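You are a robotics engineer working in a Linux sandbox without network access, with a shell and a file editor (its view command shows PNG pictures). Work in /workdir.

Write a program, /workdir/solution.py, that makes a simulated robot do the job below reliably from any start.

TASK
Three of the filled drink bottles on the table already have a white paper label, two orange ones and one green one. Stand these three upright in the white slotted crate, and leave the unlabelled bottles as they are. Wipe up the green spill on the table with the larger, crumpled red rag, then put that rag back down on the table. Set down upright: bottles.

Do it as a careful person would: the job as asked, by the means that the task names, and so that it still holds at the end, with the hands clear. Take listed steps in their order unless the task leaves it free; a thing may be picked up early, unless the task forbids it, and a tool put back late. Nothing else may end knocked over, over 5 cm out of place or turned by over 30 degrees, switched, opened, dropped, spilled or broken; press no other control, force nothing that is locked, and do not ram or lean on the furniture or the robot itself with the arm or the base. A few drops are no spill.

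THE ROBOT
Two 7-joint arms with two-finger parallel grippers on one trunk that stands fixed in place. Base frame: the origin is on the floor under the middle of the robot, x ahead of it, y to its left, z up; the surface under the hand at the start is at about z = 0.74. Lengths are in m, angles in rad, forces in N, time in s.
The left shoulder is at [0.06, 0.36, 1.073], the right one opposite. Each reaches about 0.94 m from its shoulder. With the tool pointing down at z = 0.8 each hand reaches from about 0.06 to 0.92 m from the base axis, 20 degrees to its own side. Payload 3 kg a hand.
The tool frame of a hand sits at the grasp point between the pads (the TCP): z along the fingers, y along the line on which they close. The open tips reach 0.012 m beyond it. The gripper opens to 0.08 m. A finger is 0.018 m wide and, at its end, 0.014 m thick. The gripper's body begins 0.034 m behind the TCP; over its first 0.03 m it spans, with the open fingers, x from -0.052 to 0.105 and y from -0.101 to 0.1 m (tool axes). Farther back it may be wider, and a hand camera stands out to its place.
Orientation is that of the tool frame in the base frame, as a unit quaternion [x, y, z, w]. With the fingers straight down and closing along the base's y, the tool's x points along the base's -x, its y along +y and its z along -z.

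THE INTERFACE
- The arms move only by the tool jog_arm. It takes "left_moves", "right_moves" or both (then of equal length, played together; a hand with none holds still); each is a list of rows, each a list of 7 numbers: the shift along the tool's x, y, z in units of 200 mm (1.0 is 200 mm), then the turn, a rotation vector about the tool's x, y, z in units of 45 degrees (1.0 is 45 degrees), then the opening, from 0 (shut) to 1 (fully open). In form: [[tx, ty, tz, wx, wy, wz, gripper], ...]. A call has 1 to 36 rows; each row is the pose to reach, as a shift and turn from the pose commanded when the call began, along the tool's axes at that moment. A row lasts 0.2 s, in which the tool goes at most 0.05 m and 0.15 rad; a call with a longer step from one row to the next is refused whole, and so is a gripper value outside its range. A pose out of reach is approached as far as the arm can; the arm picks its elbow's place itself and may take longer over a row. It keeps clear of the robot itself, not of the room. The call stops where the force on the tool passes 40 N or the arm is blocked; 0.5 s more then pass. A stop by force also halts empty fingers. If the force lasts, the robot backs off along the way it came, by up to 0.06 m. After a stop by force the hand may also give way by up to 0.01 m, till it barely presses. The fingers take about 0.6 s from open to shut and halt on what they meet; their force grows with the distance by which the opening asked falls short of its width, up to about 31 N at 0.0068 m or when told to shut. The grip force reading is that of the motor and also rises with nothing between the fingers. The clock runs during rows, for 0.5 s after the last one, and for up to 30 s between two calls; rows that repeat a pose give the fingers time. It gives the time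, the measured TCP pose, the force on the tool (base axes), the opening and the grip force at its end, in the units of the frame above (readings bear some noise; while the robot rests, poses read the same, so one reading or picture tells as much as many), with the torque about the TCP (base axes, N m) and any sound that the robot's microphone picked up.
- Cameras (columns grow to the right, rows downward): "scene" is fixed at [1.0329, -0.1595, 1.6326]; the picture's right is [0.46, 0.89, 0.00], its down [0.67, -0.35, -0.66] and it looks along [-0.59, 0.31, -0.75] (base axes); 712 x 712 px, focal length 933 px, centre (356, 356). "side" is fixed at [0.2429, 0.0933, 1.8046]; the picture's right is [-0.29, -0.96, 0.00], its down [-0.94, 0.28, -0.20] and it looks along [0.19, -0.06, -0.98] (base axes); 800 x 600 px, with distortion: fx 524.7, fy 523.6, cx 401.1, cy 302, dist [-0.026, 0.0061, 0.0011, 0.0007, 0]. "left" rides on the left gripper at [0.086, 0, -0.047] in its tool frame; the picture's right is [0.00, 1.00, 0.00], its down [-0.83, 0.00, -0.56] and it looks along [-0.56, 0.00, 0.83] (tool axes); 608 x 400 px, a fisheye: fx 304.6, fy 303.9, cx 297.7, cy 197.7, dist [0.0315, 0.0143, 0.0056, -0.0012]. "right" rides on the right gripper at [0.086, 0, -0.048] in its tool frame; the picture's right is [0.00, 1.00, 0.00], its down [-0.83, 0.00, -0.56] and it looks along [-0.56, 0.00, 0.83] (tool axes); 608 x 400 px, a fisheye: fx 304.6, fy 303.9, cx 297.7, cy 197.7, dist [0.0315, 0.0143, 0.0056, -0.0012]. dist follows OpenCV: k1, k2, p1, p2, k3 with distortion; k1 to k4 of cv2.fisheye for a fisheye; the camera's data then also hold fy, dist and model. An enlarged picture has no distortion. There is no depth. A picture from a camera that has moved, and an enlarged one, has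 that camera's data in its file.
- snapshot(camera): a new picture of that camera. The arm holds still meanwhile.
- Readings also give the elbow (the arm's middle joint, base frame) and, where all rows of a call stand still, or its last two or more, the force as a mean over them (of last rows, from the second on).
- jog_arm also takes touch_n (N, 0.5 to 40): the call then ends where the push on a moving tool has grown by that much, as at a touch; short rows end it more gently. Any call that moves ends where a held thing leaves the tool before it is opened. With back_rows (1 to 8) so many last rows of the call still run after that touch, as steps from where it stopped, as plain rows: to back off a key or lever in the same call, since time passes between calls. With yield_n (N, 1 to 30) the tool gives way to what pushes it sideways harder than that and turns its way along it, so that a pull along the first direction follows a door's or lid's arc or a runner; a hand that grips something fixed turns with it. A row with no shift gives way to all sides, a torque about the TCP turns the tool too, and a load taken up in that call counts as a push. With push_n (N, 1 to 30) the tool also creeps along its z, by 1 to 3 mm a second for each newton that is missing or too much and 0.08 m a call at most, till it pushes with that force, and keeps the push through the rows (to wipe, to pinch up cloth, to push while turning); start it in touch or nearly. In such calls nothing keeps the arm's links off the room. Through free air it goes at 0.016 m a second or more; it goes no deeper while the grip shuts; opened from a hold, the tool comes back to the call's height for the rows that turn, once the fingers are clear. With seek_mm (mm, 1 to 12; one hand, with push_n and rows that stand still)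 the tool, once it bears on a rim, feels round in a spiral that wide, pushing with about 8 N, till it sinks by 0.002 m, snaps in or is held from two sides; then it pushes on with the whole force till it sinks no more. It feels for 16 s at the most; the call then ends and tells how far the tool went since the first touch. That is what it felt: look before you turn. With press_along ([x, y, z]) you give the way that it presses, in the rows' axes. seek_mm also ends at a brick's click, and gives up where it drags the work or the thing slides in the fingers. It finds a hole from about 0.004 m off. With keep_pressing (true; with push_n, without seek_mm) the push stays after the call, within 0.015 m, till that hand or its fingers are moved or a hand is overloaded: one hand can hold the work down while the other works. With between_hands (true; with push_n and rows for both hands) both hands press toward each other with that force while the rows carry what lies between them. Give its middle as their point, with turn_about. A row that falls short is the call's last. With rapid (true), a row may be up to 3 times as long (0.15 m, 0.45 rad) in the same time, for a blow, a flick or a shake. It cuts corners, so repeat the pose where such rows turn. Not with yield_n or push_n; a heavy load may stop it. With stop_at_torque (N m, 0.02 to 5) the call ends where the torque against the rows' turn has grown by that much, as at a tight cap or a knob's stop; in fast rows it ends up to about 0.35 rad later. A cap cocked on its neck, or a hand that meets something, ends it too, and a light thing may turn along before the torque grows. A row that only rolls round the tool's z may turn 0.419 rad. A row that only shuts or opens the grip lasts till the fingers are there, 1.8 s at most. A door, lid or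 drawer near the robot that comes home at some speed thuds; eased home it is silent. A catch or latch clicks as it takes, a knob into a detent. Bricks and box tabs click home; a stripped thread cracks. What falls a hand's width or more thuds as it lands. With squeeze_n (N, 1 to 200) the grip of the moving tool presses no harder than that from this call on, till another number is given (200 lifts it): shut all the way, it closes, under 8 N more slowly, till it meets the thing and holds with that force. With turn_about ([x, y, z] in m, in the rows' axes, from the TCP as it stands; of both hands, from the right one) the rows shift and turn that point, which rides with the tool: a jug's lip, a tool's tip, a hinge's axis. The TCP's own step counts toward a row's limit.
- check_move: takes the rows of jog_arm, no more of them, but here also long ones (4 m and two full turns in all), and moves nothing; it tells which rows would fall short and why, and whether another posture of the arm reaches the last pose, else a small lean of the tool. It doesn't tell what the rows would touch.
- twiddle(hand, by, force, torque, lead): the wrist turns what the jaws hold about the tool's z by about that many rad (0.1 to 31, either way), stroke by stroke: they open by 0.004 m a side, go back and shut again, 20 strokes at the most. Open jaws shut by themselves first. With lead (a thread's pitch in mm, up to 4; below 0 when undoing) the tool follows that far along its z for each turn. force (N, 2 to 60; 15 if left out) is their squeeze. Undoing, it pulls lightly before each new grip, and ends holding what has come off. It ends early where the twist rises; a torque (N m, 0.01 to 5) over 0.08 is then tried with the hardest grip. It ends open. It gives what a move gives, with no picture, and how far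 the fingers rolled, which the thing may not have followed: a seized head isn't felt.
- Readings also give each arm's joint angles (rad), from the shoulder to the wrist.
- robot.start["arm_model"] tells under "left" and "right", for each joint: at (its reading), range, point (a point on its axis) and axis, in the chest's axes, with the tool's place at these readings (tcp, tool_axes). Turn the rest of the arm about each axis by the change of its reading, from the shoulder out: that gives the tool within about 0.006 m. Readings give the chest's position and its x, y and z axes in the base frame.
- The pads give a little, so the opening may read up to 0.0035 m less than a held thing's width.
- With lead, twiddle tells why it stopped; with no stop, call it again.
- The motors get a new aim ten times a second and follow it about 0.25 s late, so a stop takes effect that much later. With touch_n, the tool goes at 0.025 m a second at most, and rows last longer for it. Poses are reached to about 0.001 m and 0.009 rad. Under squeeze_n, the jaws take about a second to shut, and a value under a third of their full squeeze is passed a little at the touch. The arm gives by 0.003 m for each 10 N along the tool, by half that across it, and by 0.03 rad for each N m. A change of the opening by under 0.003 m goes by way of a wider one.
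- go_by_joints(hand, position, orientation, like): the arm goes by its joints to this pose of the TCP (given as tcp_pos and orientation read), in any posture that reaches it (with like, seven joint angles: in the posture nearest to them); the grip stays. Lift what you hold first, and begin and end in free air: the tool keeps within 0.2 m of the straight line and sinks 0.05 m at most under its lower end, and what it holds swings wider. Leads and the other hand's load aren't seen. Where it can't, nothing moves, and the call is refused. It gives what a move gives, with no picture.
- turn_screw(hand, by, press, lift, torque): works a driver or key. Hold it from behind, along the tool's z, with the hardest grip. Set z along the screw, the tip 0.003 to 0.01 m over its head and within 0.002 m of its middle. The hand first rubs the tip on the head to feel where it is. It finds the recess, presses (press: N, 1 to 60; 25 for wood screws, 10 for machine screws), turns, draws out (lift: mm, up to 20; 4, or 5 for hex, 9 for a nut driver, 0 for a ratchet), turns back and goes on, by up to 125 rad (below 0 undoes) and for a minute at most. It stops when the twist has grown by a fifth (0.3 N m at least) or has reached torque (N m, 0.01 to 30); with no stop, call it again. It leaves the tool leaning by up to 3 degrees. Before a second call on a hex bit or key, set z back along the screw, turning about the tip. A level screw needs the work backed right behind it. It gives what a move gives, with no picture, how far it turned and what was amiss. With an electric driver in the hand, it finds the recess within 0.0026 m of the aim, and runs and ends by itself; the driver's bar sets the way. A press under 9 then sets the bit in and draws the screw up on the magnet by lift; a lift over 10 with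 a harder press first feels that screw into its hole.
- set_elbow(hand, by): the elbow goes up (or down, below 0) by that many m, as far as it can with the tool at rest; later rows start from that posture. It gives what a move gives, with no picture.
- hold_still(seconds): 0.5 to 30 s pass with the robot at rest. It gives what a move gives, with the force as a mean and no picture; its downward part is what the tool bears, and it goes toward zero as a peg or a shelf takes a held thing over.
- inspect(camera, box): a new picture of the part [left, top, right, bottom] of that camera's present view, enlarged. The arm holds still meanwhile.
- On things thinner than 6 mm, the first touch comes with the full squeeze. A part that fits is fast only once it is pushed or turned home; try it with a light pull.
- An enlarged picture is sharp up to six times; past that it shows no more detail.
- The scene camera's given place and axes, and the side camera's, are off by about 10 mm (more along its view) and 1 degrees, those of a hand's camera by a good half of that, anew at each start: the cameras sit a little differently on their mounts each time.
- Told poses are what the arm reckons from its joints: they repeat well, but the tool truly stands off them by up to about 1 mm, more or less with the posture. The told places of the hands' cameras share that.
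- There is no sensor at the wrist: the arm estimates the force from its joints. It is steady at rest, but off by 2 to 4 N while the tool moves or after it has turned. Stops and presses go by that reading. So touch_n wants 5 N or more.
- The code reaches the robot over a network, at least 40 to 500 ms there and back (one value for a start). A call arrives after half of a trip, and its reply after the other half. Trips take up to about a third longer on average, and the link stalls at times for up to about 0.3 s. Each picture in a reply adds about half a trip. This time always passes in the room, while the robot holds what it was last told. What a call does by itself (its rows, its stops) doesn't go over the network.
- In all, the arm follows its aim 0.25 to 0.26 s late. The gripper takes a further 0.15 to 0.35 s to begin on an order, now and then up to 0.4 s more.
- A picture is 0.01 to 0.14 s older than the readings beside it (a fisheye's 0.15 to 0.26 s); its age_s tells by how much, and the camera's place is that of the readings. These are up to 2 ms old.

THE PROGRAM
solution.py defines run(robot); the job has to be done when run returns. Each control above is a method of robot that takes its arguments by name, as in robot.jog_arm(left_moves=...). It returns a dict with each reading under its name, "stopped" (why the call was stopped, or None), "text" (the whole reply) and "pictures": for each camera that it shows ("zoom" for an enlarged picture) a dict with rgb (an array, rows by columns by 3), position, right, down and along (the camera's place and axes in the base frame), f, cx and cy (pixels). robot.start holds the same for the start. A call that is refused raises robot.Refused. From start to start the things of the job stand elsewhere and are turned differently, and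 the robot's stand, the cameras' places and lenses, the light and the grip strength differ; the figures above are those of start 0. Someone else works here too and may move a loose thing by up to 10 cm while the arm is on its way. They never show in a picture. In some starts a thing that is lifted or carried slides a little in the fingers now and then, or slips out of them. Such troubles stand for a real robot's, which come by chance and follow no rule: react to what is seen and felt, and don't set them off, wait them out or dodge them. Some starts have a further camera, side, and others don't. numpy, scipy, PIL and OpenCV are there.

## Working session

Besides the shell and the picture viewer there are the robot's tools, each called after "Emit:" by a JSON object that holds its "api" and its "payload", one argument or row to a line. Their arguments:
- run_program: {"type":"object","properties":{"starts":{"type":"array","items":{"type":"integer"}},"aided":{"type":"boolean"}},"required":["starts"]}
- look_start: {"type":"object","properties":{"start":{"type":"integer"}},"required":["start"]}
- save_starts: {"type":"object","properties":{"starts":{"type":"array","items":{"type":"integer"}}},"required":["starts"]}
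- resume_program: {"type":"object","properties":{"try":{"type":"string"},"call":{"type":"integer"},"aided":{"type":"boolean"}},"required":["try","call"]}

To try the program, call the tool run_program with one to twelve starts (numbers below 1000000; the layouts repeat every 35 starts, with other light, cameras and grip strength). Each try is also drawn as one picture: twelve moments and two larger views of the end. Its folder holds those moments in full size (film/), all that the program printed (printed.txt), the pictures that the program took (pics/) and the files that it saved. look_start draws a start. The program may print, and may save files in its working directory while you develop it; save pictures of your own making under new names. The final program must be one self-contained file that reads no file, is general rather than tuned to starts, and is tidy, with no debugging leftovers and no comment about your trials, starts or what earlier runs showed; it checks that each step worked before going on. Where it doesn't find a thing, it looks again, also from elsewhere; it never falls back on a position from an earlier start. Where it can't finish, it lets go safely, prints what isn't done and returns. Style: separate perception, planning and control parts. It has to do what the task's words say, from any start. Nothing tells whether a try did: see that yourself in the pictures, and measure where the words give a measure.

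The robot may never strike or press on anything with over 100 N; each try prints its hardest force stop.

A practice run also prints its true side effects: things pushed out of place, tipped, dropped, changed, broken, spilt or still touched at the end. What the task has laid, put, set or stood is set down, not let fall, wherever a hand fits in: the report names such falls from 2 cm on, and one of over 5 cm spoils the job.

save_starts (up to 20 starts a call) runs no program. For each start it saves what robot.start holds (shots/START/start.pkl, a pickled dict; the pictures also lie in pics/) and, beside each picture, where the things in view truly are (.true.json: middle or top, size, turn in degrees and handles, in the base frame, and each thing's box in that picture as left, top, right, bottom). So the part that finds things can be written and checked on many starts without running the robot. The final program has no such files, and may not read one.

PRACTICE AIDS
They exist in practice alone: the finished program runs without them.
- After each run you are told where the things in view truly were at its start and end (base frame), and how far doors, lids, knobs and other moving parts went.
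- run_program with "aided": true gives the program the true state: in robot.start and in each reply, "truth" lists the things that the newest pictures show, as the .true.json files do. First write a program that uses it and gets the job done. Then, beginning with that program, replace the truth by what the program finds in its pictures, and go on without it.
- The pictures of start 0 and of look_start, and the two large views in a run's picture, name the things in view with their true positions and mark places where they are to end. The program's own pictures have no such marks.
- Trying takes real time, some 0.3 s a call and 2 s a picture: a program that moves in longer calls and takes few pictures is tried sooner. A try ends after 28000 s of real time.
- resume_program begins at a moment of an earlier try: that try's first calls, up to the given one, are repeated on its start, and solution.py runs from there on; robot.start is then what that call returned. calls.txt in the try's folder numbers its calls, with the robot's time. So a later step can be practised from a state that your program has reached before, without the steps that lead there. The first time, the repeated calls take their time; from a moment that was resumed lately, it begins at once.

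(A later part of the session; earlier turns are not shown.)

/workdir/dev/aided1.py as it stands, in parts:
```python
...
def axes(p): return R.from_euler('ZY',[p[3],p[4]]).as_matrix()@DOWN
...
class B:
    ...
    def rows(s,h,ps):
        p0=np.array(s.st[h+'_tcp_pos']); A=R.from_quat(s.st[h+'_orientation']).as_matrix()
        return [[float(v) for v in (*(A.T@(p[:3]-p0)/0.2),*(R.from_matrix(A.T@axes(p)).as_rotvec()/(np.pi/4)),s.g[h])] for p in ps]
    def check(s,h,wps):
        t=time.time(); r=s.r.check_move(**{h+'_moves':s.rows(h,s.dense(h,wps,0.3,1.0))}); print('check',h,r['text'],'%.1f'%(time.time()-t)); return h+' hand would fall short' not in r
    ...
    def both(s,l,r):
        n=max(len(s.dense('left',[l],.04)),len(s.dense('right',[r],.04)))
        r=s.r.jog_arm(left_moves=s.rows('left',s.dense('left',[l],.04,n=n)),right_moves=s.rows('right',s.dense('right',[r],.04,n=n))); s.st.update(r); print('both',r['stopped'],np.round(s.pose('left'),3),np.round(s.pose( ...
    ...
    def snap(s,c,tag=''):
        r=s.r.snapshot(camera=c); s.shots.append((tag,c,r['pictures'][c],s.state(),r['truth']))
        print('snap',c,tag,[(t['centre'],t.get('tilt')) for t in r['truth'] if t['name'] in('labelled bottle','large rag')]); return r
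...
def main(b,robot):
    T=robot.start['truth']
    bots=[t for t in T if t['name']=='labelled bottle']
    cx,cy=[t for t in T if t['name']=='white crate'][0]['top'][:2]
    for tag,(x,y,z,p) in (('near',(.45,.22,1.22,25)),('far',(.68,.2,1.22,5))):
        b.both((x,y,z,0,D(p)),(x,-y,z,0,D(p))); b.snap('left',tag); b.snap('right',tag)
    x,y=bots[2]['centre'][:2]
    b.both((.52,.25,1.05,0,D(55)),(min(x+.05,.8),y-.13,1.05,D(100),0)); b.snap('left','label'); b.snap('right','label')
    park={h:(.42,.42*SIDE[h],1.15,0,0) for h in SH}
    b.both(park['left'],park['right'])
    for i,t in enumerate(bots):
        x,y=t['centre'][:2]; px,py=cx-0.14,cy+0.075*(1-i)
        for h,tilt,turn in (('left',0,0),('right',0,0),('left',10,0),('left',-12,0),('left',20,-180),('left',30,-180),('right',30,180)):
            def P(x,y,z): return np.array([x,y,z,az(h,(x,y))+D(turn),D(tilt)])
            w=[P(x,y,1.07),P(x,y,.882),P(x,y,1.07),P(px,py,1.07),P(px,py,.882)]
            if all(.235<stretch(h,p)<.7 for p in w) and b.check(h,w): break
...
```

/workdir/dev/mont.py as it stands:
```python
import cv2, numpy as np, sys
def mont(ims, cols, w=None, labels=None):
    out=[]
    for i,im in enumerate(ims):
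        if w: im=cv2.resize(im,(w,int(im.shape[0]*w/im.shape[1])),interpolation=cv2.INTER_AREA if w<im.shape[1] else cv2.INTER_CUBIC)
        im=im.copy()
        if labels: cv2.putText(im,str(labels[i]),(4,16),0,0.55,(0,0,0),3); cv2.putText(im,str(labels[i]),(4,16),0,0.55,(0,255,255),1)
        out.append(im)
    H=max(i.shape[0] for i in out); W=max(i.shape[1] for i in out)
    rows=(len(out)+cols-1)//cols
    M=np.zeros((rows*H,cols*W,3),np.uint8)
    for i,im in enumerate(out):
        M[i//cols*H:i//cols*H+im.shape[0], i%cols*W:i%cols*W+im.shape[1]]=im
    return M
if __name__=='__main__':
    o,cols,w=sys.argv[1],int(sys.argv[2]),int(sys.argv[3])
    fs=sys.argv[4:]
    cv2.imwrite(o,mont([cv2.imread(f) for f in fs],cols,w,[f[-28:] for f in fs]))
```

Emit:
{"api": "run_program", "payload": {
  "starts": [5,7,13,29],
  "aided": true
}}

```text
start 5: the program ran to its end; ended at 95 s after 52 calls; force stops 0; side effects: none; picture: runs/005_start5/film.png
truly, at the start (base frame, m): labelled bottle middle [0.507, -0.049, 0.817], turned -37.0 degrees; white crate top [0.916, 0.121, 0.745], turned -90.0 degrees; labelled bottle middle [0.389, 0.253, 0.817], turned -87.0 degrees; labelled bottle middle [0.821, -0.095, 0.817], turned -89.0 degrees; large rag middle [0.678, -0.11, 0.751], its own corners [[0.638, -0.013, 0.74], [0.695, -0.205, 0.74], [0.747, -0.185, 0.74], [0.692, -0.011, 0.74]], 43% lying open; white work table top [0.787, -0.184, 0.74], turned -90.0 degrees; bottle cap middle [0.507, -0.049, 0.888], turned -37.0 degrees; bottle cap middle [0.389, 0.253, 0.888], turned -87.0 degrees; glue cap middle [0.661, -0.371, 0.753], turned -57.0 degrees; paper label middle [0.726, -0.275, 0.75], its own corners [[0.705, -0.292, 0.756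], [0.71, -0.253, 0.756], [0.748, -0.257, 0.746], [0.743, -0.297, 0.745]], 100% lying open; paper label middle [0.74, -0.252, 0.751], its own corners [[0.716, -0.241, 0.761], [0.752, -0.226, 0.752], [0.765, -0.263, 0.746], [0.728, -0.277, 0.749]], 100% lying open; paper label middle [0.742, -0.242, 0.751], its own corners [[0.757, -0.265, 0.745], [0.765, -0.226, 0.748], [0.728, -0.22, 0.762], [0.718, -0.257, 0.753]], 100% lying open; paper label middle [0.737, -0.306, 0.748], its own corners [[0.716, -0.288, 0.753], [0.72, -0.328, 0.753], [0.759, -0.324, 0.746], [0.754, -0.284, 0.743]], 100% lying open; bottle cap middle [0.821, -0.095, 0.888], turned -89.0 degrees; paper label middle [0.745, -0.319, 0.748], its own corners [[0.721, -0.304, 0.751], [0.731, -0.343, 0.753], [0.769, -0.333, 0.746], [0.759, -0.294, 0.745]], 100% lying open; paper label middle [0.754, -0.293, 0.745], its own corners [[0.766, -0.319, 0.744], [0.729, -0.305, 0.75], [0.743, -0.268, 0.746], [0.78, -0.282, 0.743]], 100% lying open
truly, at the end (base frame, m): labelled bottle middle [0.777, 0.195, 0.822], turned -7.0 degrees; white crate top [0.916, 0.121, 0.745], turned -90.0 degrees; labelled bottle middle [0.775, 0.12, 0.822], turned -87.0 degrees; labelled bottle middle [0.777, 0.045, 0.822], turned -79.0 degrees; large rag middle [0.678, -0.11, 0.751], its own corners [[0.638, -0.013, 0.74], [0.695, -0.205, 0.74], [0.747, -0.185, 0.74], [0.692, -0.011, 0.74]], 43% lying open; white work table top [0.787, -0.184, 0.74], turned -90.0 degrees; bottle cap middle [0.777, 0.195, 0.893], turned -7.0 degrees; bottle cap middle [0.775, 0.12, 0.893], turned -87.0 degrees; bottle cap middle [0.777, 0.045, 0.893], turned -79.0 degrees

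start 7: the program ran to its end; ended at 93 s after 50 calls; force stops 0; side effects: none; picture: runs/005_start7/film.png
truly, at the start (base frame, m): labelled bottle middle [0.357, 0.093, 0.817], turned -162.0 degrees; white crate top [0.766, 0.172, 0.745], turned -90.0 degrees; labelled bottle middle [0.417, -0.051, 0.817], turned -77.0 degrees; labelled bottle middle [0.74, -0.114, 0.817], turned -94.0 degrees; large rag middle [0.528, -0.06, 0.751], its own corners [[0.488, 0.037, 0.74], [0.545, -0.155, 0.74], [0.597, -0.135, 0.74], [0.542, 0.039, 0.74]], 43% lying open; white work table top [0.638, -0.133, 0.74], turned -90.0 degrees; bottle cap middle [0.417, -0.051, 0.888], turned -77.0 degrees; glue cap middle [0.511, -0.321, 0.753], turned -56.0 degrees; paper label middle [0.576, -0.225, 0.75], its own corners [[0.555, -0.242, 0.756], [0.56, -0.202, 0.756], [0.598, -0.207, 0.746], [0.593, -0.247, 0.745]], 100% lying open; paper label middle [0.587, -0.256, 0.748], its own corners [[0.566, -0.238, 0.753], [0.57, -0.278, 0.753], [0.609, -0.273, 0.746], [0.604, -0.234, 0.743]], 100% lying open; paper label middle [0.59, -0.201, 0.751], its own corners [[0.566, -0.191, 0.761], [0.602, -0.176, 0.752], [0.616, -0.212, 0.746], [0.578, -0.227, 0.749]], 100% lying open; paper label middle [0.595, -0.268, 0.748], its own corners [[0.571, -0.254, 0.751], [0.581, -0.292, 0.753], [0.619, -0.283, 0.746], [0.609, -0.244, 0.745]], 100% lying open; paper label middle [0.592, -0.191, 0.751], its own corners [[0.607, -0.215, 0.745], [0.615, -0.176, 0.748], [0.578, -0.169, 0.762], [0.568, -0.207, 0.753]], 100% lying open; paper label middle [0.603, -0.282, 0.749], its own corners [[0.615, -0.257, 0.746], [0.578, -0.269, 0.752], [0.592, -0.306, 0.757], [0.628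, -0.294, 0.746]], 100% lying open; paper label middle [0.604, -0.243, 0.745], its own corners [[0.616, -0.269, 0.744], [0.579, -0.255, 0.75], [0.593, -0.217, 0.746], [0.63, -0.232, 0.743]], 100% lying open; paper label middle [0.606, -0.287, 0.748], its own corners [[0.633, -0.293, 0.744], [0.612, -0.26, 0.743], [0.579, -0.281, 0.751], [0.601, -0.315, 0.753]], 100% lying open
truly, at the end (base frame, m): labelled bottle middle [0.624, 0.247, 0.822], turned -132.0 degrees; white crate top [0.766, 0.172, 0.745], turned -90.0 degrees; labelled bottle middle [0.627, 0.172, 0.822], turned -46.0 degrees; labelled bottle middle [0.627, 0.096, 0.822], turned -75.0 degrees; large rag middle [0.528, -0.06, 0.751], its own corners [[0.488, 0.037, 0.74], [0.545, -0.155, 0.74], [0.597, -0.135, 0.74], [0.542, 0.039, 0.74]], 43% lying open; white work table top [0.638, -0.133, 0.74], turned -90.0 degrees; bottle cap middle [0.627, 0.172, 0.893], turned -46.0 degrees; bottle cap middle [0.624, 0.247, 0.893], turned -132.0 degrees; bottle cap middle [0.627, 0.096, 0.893], turned -75.0 degrees; bottle cap middle [0.819, -0.05, 0.888], turned 25.0 degrees; slotted crate middle [0.766, 0.172, 0.812], turned -90.0 degrees; bottle cap middle [0.872, -0.035, 0.888], turned -102.0 degrees

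start 13: the program ran to its end; ended at 89 s after 52 calls; force stops 0; side effects: none; picture: runs/005_start13/film.png
truly, at the start (base frame, m): labelled bottle middle [0.261, 0.175, 0.817], turned -15.0 degrees; white crate top [0.766, 0.172, 0.745], turned -90.0 degrees; labelled bottle middle [0.437, 0.134, 0.817], turned 149.0 degrees; labelled bottle middle [0.648, -0.046, 0.817], turned -108.0 degrees; large rag middle [0.528, -0.06, 0.751], its own corners [[0.488, 0.037, 0.74], [0.545, -0.155, 0.74], [0.597, -0.135, 0.74], [0.542, 0.039, 0.74]], 43% lying open; white work table top [0.638, -0.133, 0.74], turned -90.0 degrees; bottle cap middle [0.437, 0.134, 0.888], turned 149.0 degrees; glue cap middle [0.511, -0.321, 0.753], turned -56.0 degrees; paper label middle [0.576, -0.225, 0.75], its own corners [[0.555, -0.242, 0.756], [0.56, -0.202, 0.756], [0.598, -0.207, 0.746], [0.593, -0.247, 0.745]], 100% lying open; bottle cap middle [0.648, -0.046, 0.888], turned -108.0 degrees; slotted crate middle [0.766, 0.172, 0.812], turned -90.0 degrees; paper label middle [0.587, -0.256, 0.748], its own corners [[0.566, -0.238, 0.753], [0.57, -0.278, 0.753], [0.609, -0.273, 0.746], [0.604, -0.234, 0.743]], 100% lying open; paper label middle [0.59, -0.201, 0.751], its own corners [[0.566, -0.191, 0.761], [0.602, -0.176, 0.752], [0.616, -0.212, 0.746], [0.578, -0.227, 0.749]], 100% lying open; paper label middle [0.592, -0.191, 0.751], its own corners [[0.607, -0.215, 0.745], [0.615, -0.176, 0.748], [0.578, -0.169, 0.762], [0.568, -0.207, 0.753]], 100% lying open; paper label middle [0.595, -0.268, 0.748], its own corners [[0.571, -0.254, 0.751], [0.581, -0.292, 0.753], [0.619, -0.283, 0.746], [0.609, -0.244, 0.745]], 100% lying open; paper label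 middle [0.603, -0.282, 0.749], its own corners [[0.615, -0.257, 0.746], [0.578, -0.269, 0.752], [0.592, -0.306, 0.757], [0.628, -0.294, 0.746]], 100% lying open
truly, at the end (base frame, m): labelled bottle middle [0.625, 0.247, 0.822], turned -37.0 degrees; white crate top [0.766, 0.172, 0.745], turned -90.0 degrees; labelled bottle middle [0.627, 0.173, 0.822], turned 161.0 degrees; labelled bottle middle [0.627, 0.098, 0.822], turned -98.0 degrees; large rag middle [0.528, -0.06, 0.751], its own corners [[0.488, 0.037, 0.74], [0.545, -0.155, 0.74], [0.597, -0.135, 0.74], [0.542, 0.039, 0.74]], 43% lying open; white work table top [0.638, -0.133, 0.74], turned -90.0 degrees; bottle cap middle [0.627, 0.173, 0.893], turned 161.0 degrees; bottle cap middle [0.625, 0.247, 0.893], turned -37.0 degrees; bottle cap middle [0.627, 0.098, 0.893], turned -98.0 degrees; bottle cap middle [0.819, -0.05, 0.888], turned 25.0 degrees; slotted crate middle [0.766, 0.172, 0.812], turned -90.0 degrees; bottle cap middle [0.872, -0.035, 0.888], turned -102.0 degrees

start 29: the program ran to its end; ended at 85 s after 52 calls; force stops 0; side effects: none; picture: runs/005_start29/film.png
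truly, at the start (base frame, m): labelled bottle middle [0.459, 0.025, 0.817], turned 3.0 degrees; white crate top [0.866, 0.221, 0.745], turned -90.0 degrees; labelled bottle middle [0.366, 0.321, 0.817], turned 51.0 degrees; labelled bottle middle [0.838, -0.025, 0.817], turned -131.0 degrees; large rag middle [0.628, -0.01, 0.751], its own corners [[0.588, 0.087, 0.74], [0.645, -0.105, 0.74], [0.697, -0.085, 0.74], [0.642, 0.089, 0.74]], 43% lying open; white work table top [0.737, -0.084, 0.74], turned -90.0 degrees; bottle cap middle [0.366, 0.321, 0.888], turned 51.0 degrees; bottle cap middle [0.459, 0.025, 0.888], turned 3.0 degrees; glue cap middle [0.611, -0.271, 0.753], turned -57.0 degrees; paper label middle [0.676, -0.175, 0.75], its own corners [[0.655, -0.192, 0.756], [0.66, -0.153, 0.756], [0.698, -0.157, 0.746], [0.693, -0.197, 0.745]], 100% lying open; paper label middle [0.687, -0.206, 0.748], its own corners [[0.666, -0.188, 0.753], [0.67, -0.228, 0.753], [0.709, -0.224, 0.746], [0.704, -0.184, 0.743]], 100% lying open; paper label middle [0.69, -0.152, 0.751], its own corners [[0.666, -0.141, 0.761], [0.702, -0.126, 0.752], [0.716, -0.163, 0.746], [0.678, -0.177, 0.749]], 100% lying open; paper label middle [0.695, -0.219, 0.748], its own corners [[0.671, -0.204, 0.751], [0.681, -0.243, 0.753], [0.719, -0.233, 0.746], [0.709, -0.194, 0.745]], 100% lying open; paper label middle [0.692, -0.142, 0.751], its own corners [[0.707, -0.165, 0.745], [0.715, -0.126, 0.748], [0.678, -0.12, 0.762], [0.668, -0.157, 0.753]], 100% lying open; paper label middle [0.703, -0.232, 0.749], its own corners [[0.715, -0.207, 0.746], [0.678, -0.219, 0.752], [0.692, -0.256, 0.757], [0.728, -0.245, 0.746]], 100% lying open; paper label middle [0.704, -0.193, 0.745], its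 own corners [[0.716, -0.219, 0.744], [0.679, -0.205, 0.75], [0.693, -0.168, 0.746], [0.73, -0.182, 0.743]], 100% lying open
truly, at the end (base frame, m): labelled bottle middle [0.725, 0.294, 0.822], turned 38.0 degrees; white crate top [0.866, 0.221, 0.745], turned -90.0 degrees; labelled bottle middle [0.726, 0.221, 0.822], turned 47.0 degrees; labelled bottle middle [0.726, 0.145, 0.822], turned -117.0 degrees; large rag middle [0.628, -0.01, 0.751], its own corners [[0.588, 0.087, 0.74], [0.645, -0.105, 0.74], [0.697, -0.085, 0.74], [0.642, 0.089, 0.74]], 43% lying open; white work table top [0.737, -0.084, 0.74], turned -90.0 degrees; bottle cap middle [0.726, 0.221, 0.893], turned 47.0 degrees; bottle cap middle [0.726, 0.145, 0.893], turned -117.0 degrees; bottle cap middle [0.725, 0.294, 0.893], turned 38.0 degrees
```

```bash
cd /workdir; grep -hE "plan|MOVED|LOST|check|both [^N]" runs/005_start*/printed.txt | cut -c1-150; grep -hE "stopped" runs/005_start*/printed.txt | cut -c1-100; python3 - <<'E'
import pickle,sys,cv2
sys.path.insert(0,'dev')
from mont import mont
ims=[];lb=[]
for s in (5,7):
    S=pickle.load(open(f'runs/005_start{s}/shots.pkl','rb'))
    for tag,c,p,st,tr in S:
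        if tag in('near','far','label'): ims.append(p['rgb'][...,::-1]); lb.append(f'{s} {tag} {c}')
cv2.imwrite('out/m1.png',mont(ims,3,None,lb))
E
```

```text
check right right hand would fall short: row 4, 5, 6, 7, 8, 9, 10 (row 4: joint 7 at its end (1 is at the shoulder); short by 0.02 m and 0.873 rad; an
plan right 30 180 [np.float64(0.414), np.float64(0.396), np.float64(0.414), np.float64(0.664), np.float64(0.653)]
check left every row is in reach 0.4
plan left 0 0 [np.float64(0.406), np.float64(0.352), np.float64(0.406), np.float64(0.548), np.float64(0.509)]
check left every row is in reach 0.4
plan left 0 0 [np.float64(0.659), np.float64(0.627), np.float64(0.659), np.float64(0.574), np.float64(0.536)]
check left every row is in reach 0.4
plan left 0 0 [np.float64(0.479), np.float64(0.433), np.float64(0.479), np.float64(0.616), np.float64(0.581)]
check left every row is in reach 0.5
plan left 10 0 [np.float64(0.336), np.float64(0.259), np.float64(0.336), np.float64(0.666), np.float64(0.63)]
check right right hand would fall short: row 4, 5, 6, 7, 8 (row 4: the arm is stretched; short by 0.104 m and 3.805 rad; another posture of the arm re
plan right 30 180 [np.float64(0.68), np.float64(0.67), np.float64(0.68), np.float64(0.67), np.float64(0.659)]
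check left every row is in reach 0.6
plan left 0 0 [np.float64(0.557), np.float64(0.518), np.float64(0.557), np.float64(0.678), np.float64(0.647)]
check left every row is in reach 0.6
plan left 0 0 [np.float64(0.329), np.float64(0.258), np.float64(0.329), np.float64(0.697), np.float64(0.667)]
check right right hand would fall short: row 4, 5, 6, 7, 8 (row 4: joint 7 at its end (1 is at the shoulder); short by 0.011 m and 0.454 rad; another 
plan right 30 180 [np.float64(0.64), np.float64(0.629), np.float64(0.64), np.float64(0.657), np.float64(0.646)]
check left every row is in reach 0.8
plan left 0 0 [np.float64(0.372), np.float64(0.312), np.float64(0.372), np.float64(0.53), np.float64(0.489)]
check left every row is in reach 1.2
plan left 0 0 [np.float64(0.5), np.float64(0.457), np.float64(0.5), np.float64(0.548), np.float64(0.509)]
check right every row is in reach 1.6
plan right 0 0 [np.float64(0.667), np.float64(0.635), np.float64(0.667), np.float64(0.671), np.float64(0.64)]
go right [0.626 0.247 0.87  3.962 0.524] -> [0.626 0.247 0.888 3.965 0.529] stopped in row 8 (right 
go left [ 0.626  0.172  0.87  -0.321  0.   ] -> [ 0.626  0.172  0.888 -0.323  0.   ] stopped in row 
go left [ 0.626  0.097  0.87  -0.435  0.   ] -> [ 0.626  0.097  0.887 -0.436  0.001] stopped in row 
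go left [ 0.726  0.296  0.87  -0.096  0.   ] -> [ 0.726  0.295  0.888 -0.094  0.004] stopped in row 
go left [ 0.726  0.221  0.87  -0.206  0.175] -> [ 0.726  0.221  0.888 -0.203  0.177] stopped in row 
go right [0.726 0.146 0.87  3.791 0.524] -> [0.726 0.146 0.888 3.792 0.526] stopped in row 8 (right 
go left [ 0.776  0.196  0.87  -0.225  0.   ] -> [ 0.776  0.195  0.887 -0.229  0.   ] stopped in row 
go left [ 0.776  0.121  0.87  -0.322  0.   ] -> [ 0.776  0.12   0.888 -0.325  0.   ] stopped in row 
go right [0.776 0.046 0.87  3.657 0.524] -> [0.776 0.046 0.888 3.657 0.526] stopped in row 8 (right 
go left [ 0.626  0.247  0.87  -0.197  0.   ] -> [ 0.626  0.247  0.888 -0.198 -0.   ] stopped in row 
go left [ 0.626  0.172  0.87  -0.321  0.   ] -> [ 0.627  0.172  0.888 -0.321 -0.002] stopped in row 
go right [0.626 0.097 0.87  0.679 0.   ] -> [ 0.627  0.097  0.887  0.679 -0.004] stopped in row 8 (r
```

View /workdir/out/m1.png

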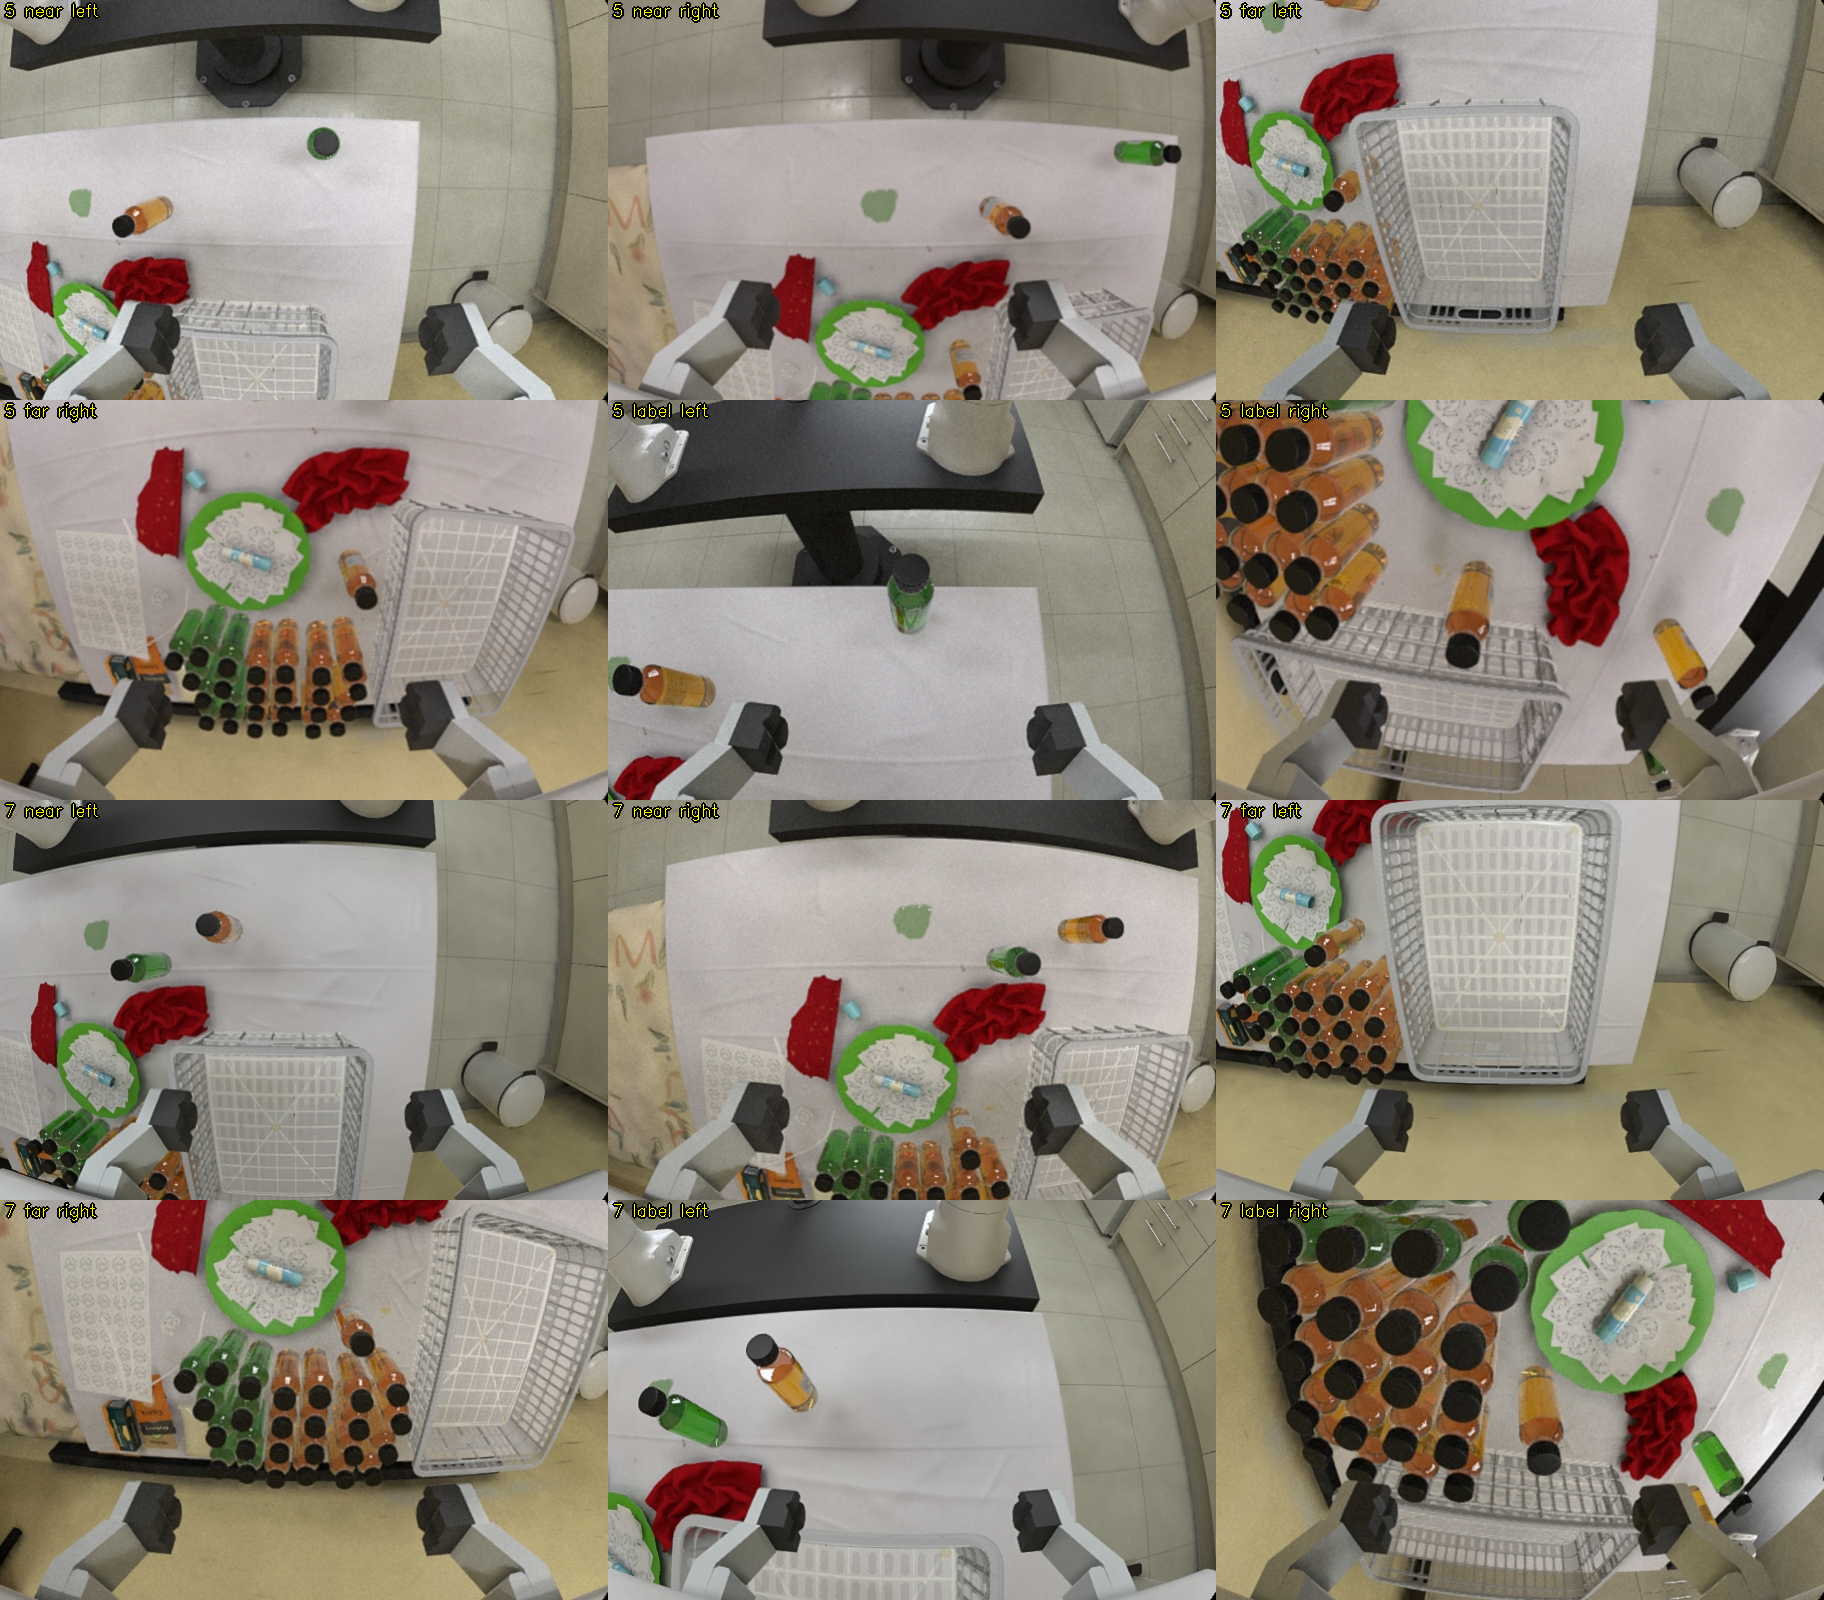

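```bash
cd /workdir; python3 - <<'E'
s=open('dev/aided1.py').read()
old=s[s.index("        return [[float(v) for v in (*(A.T@(p[:3]"):s.index("    def check")]
new='''        out=[]; last=np.zeros(3)
        for p in ps:
            w=R.from_matrix(A.T@axes(p)).as_rotvec(); n=np.linalg.norm(w)
            if n>1e-6: w=min((w,w*(1-2*np.pi/n)),key=lambda v:np.linalg.norm(v-last))
            last=w; out.append([float(v) for v in (*(A.T@(p[:3]-p0)/0.2),*(w/(np.pi/4)),s.g[h])])
        return out
'''
s=s.replace(old,new)
s=s.replace("""b.both((.52,.25,1.05,0,D(55)),(min(x+.05,.8),y-.13,1.05,D(100),0)); b.snap('left','label'); b.snap('right','label')""",
"""b.both((cx-.2,.3,1.05,0,D(55)),(min(x+.05,.85),y-.06,1.0,D(150),D(10))); b.snap('left','label'); b.snap('right','label')""")
open('dev/aided1.py','w').write(s)
E
cp dev/aided1.py solution.py
```

```text
(no output)
```

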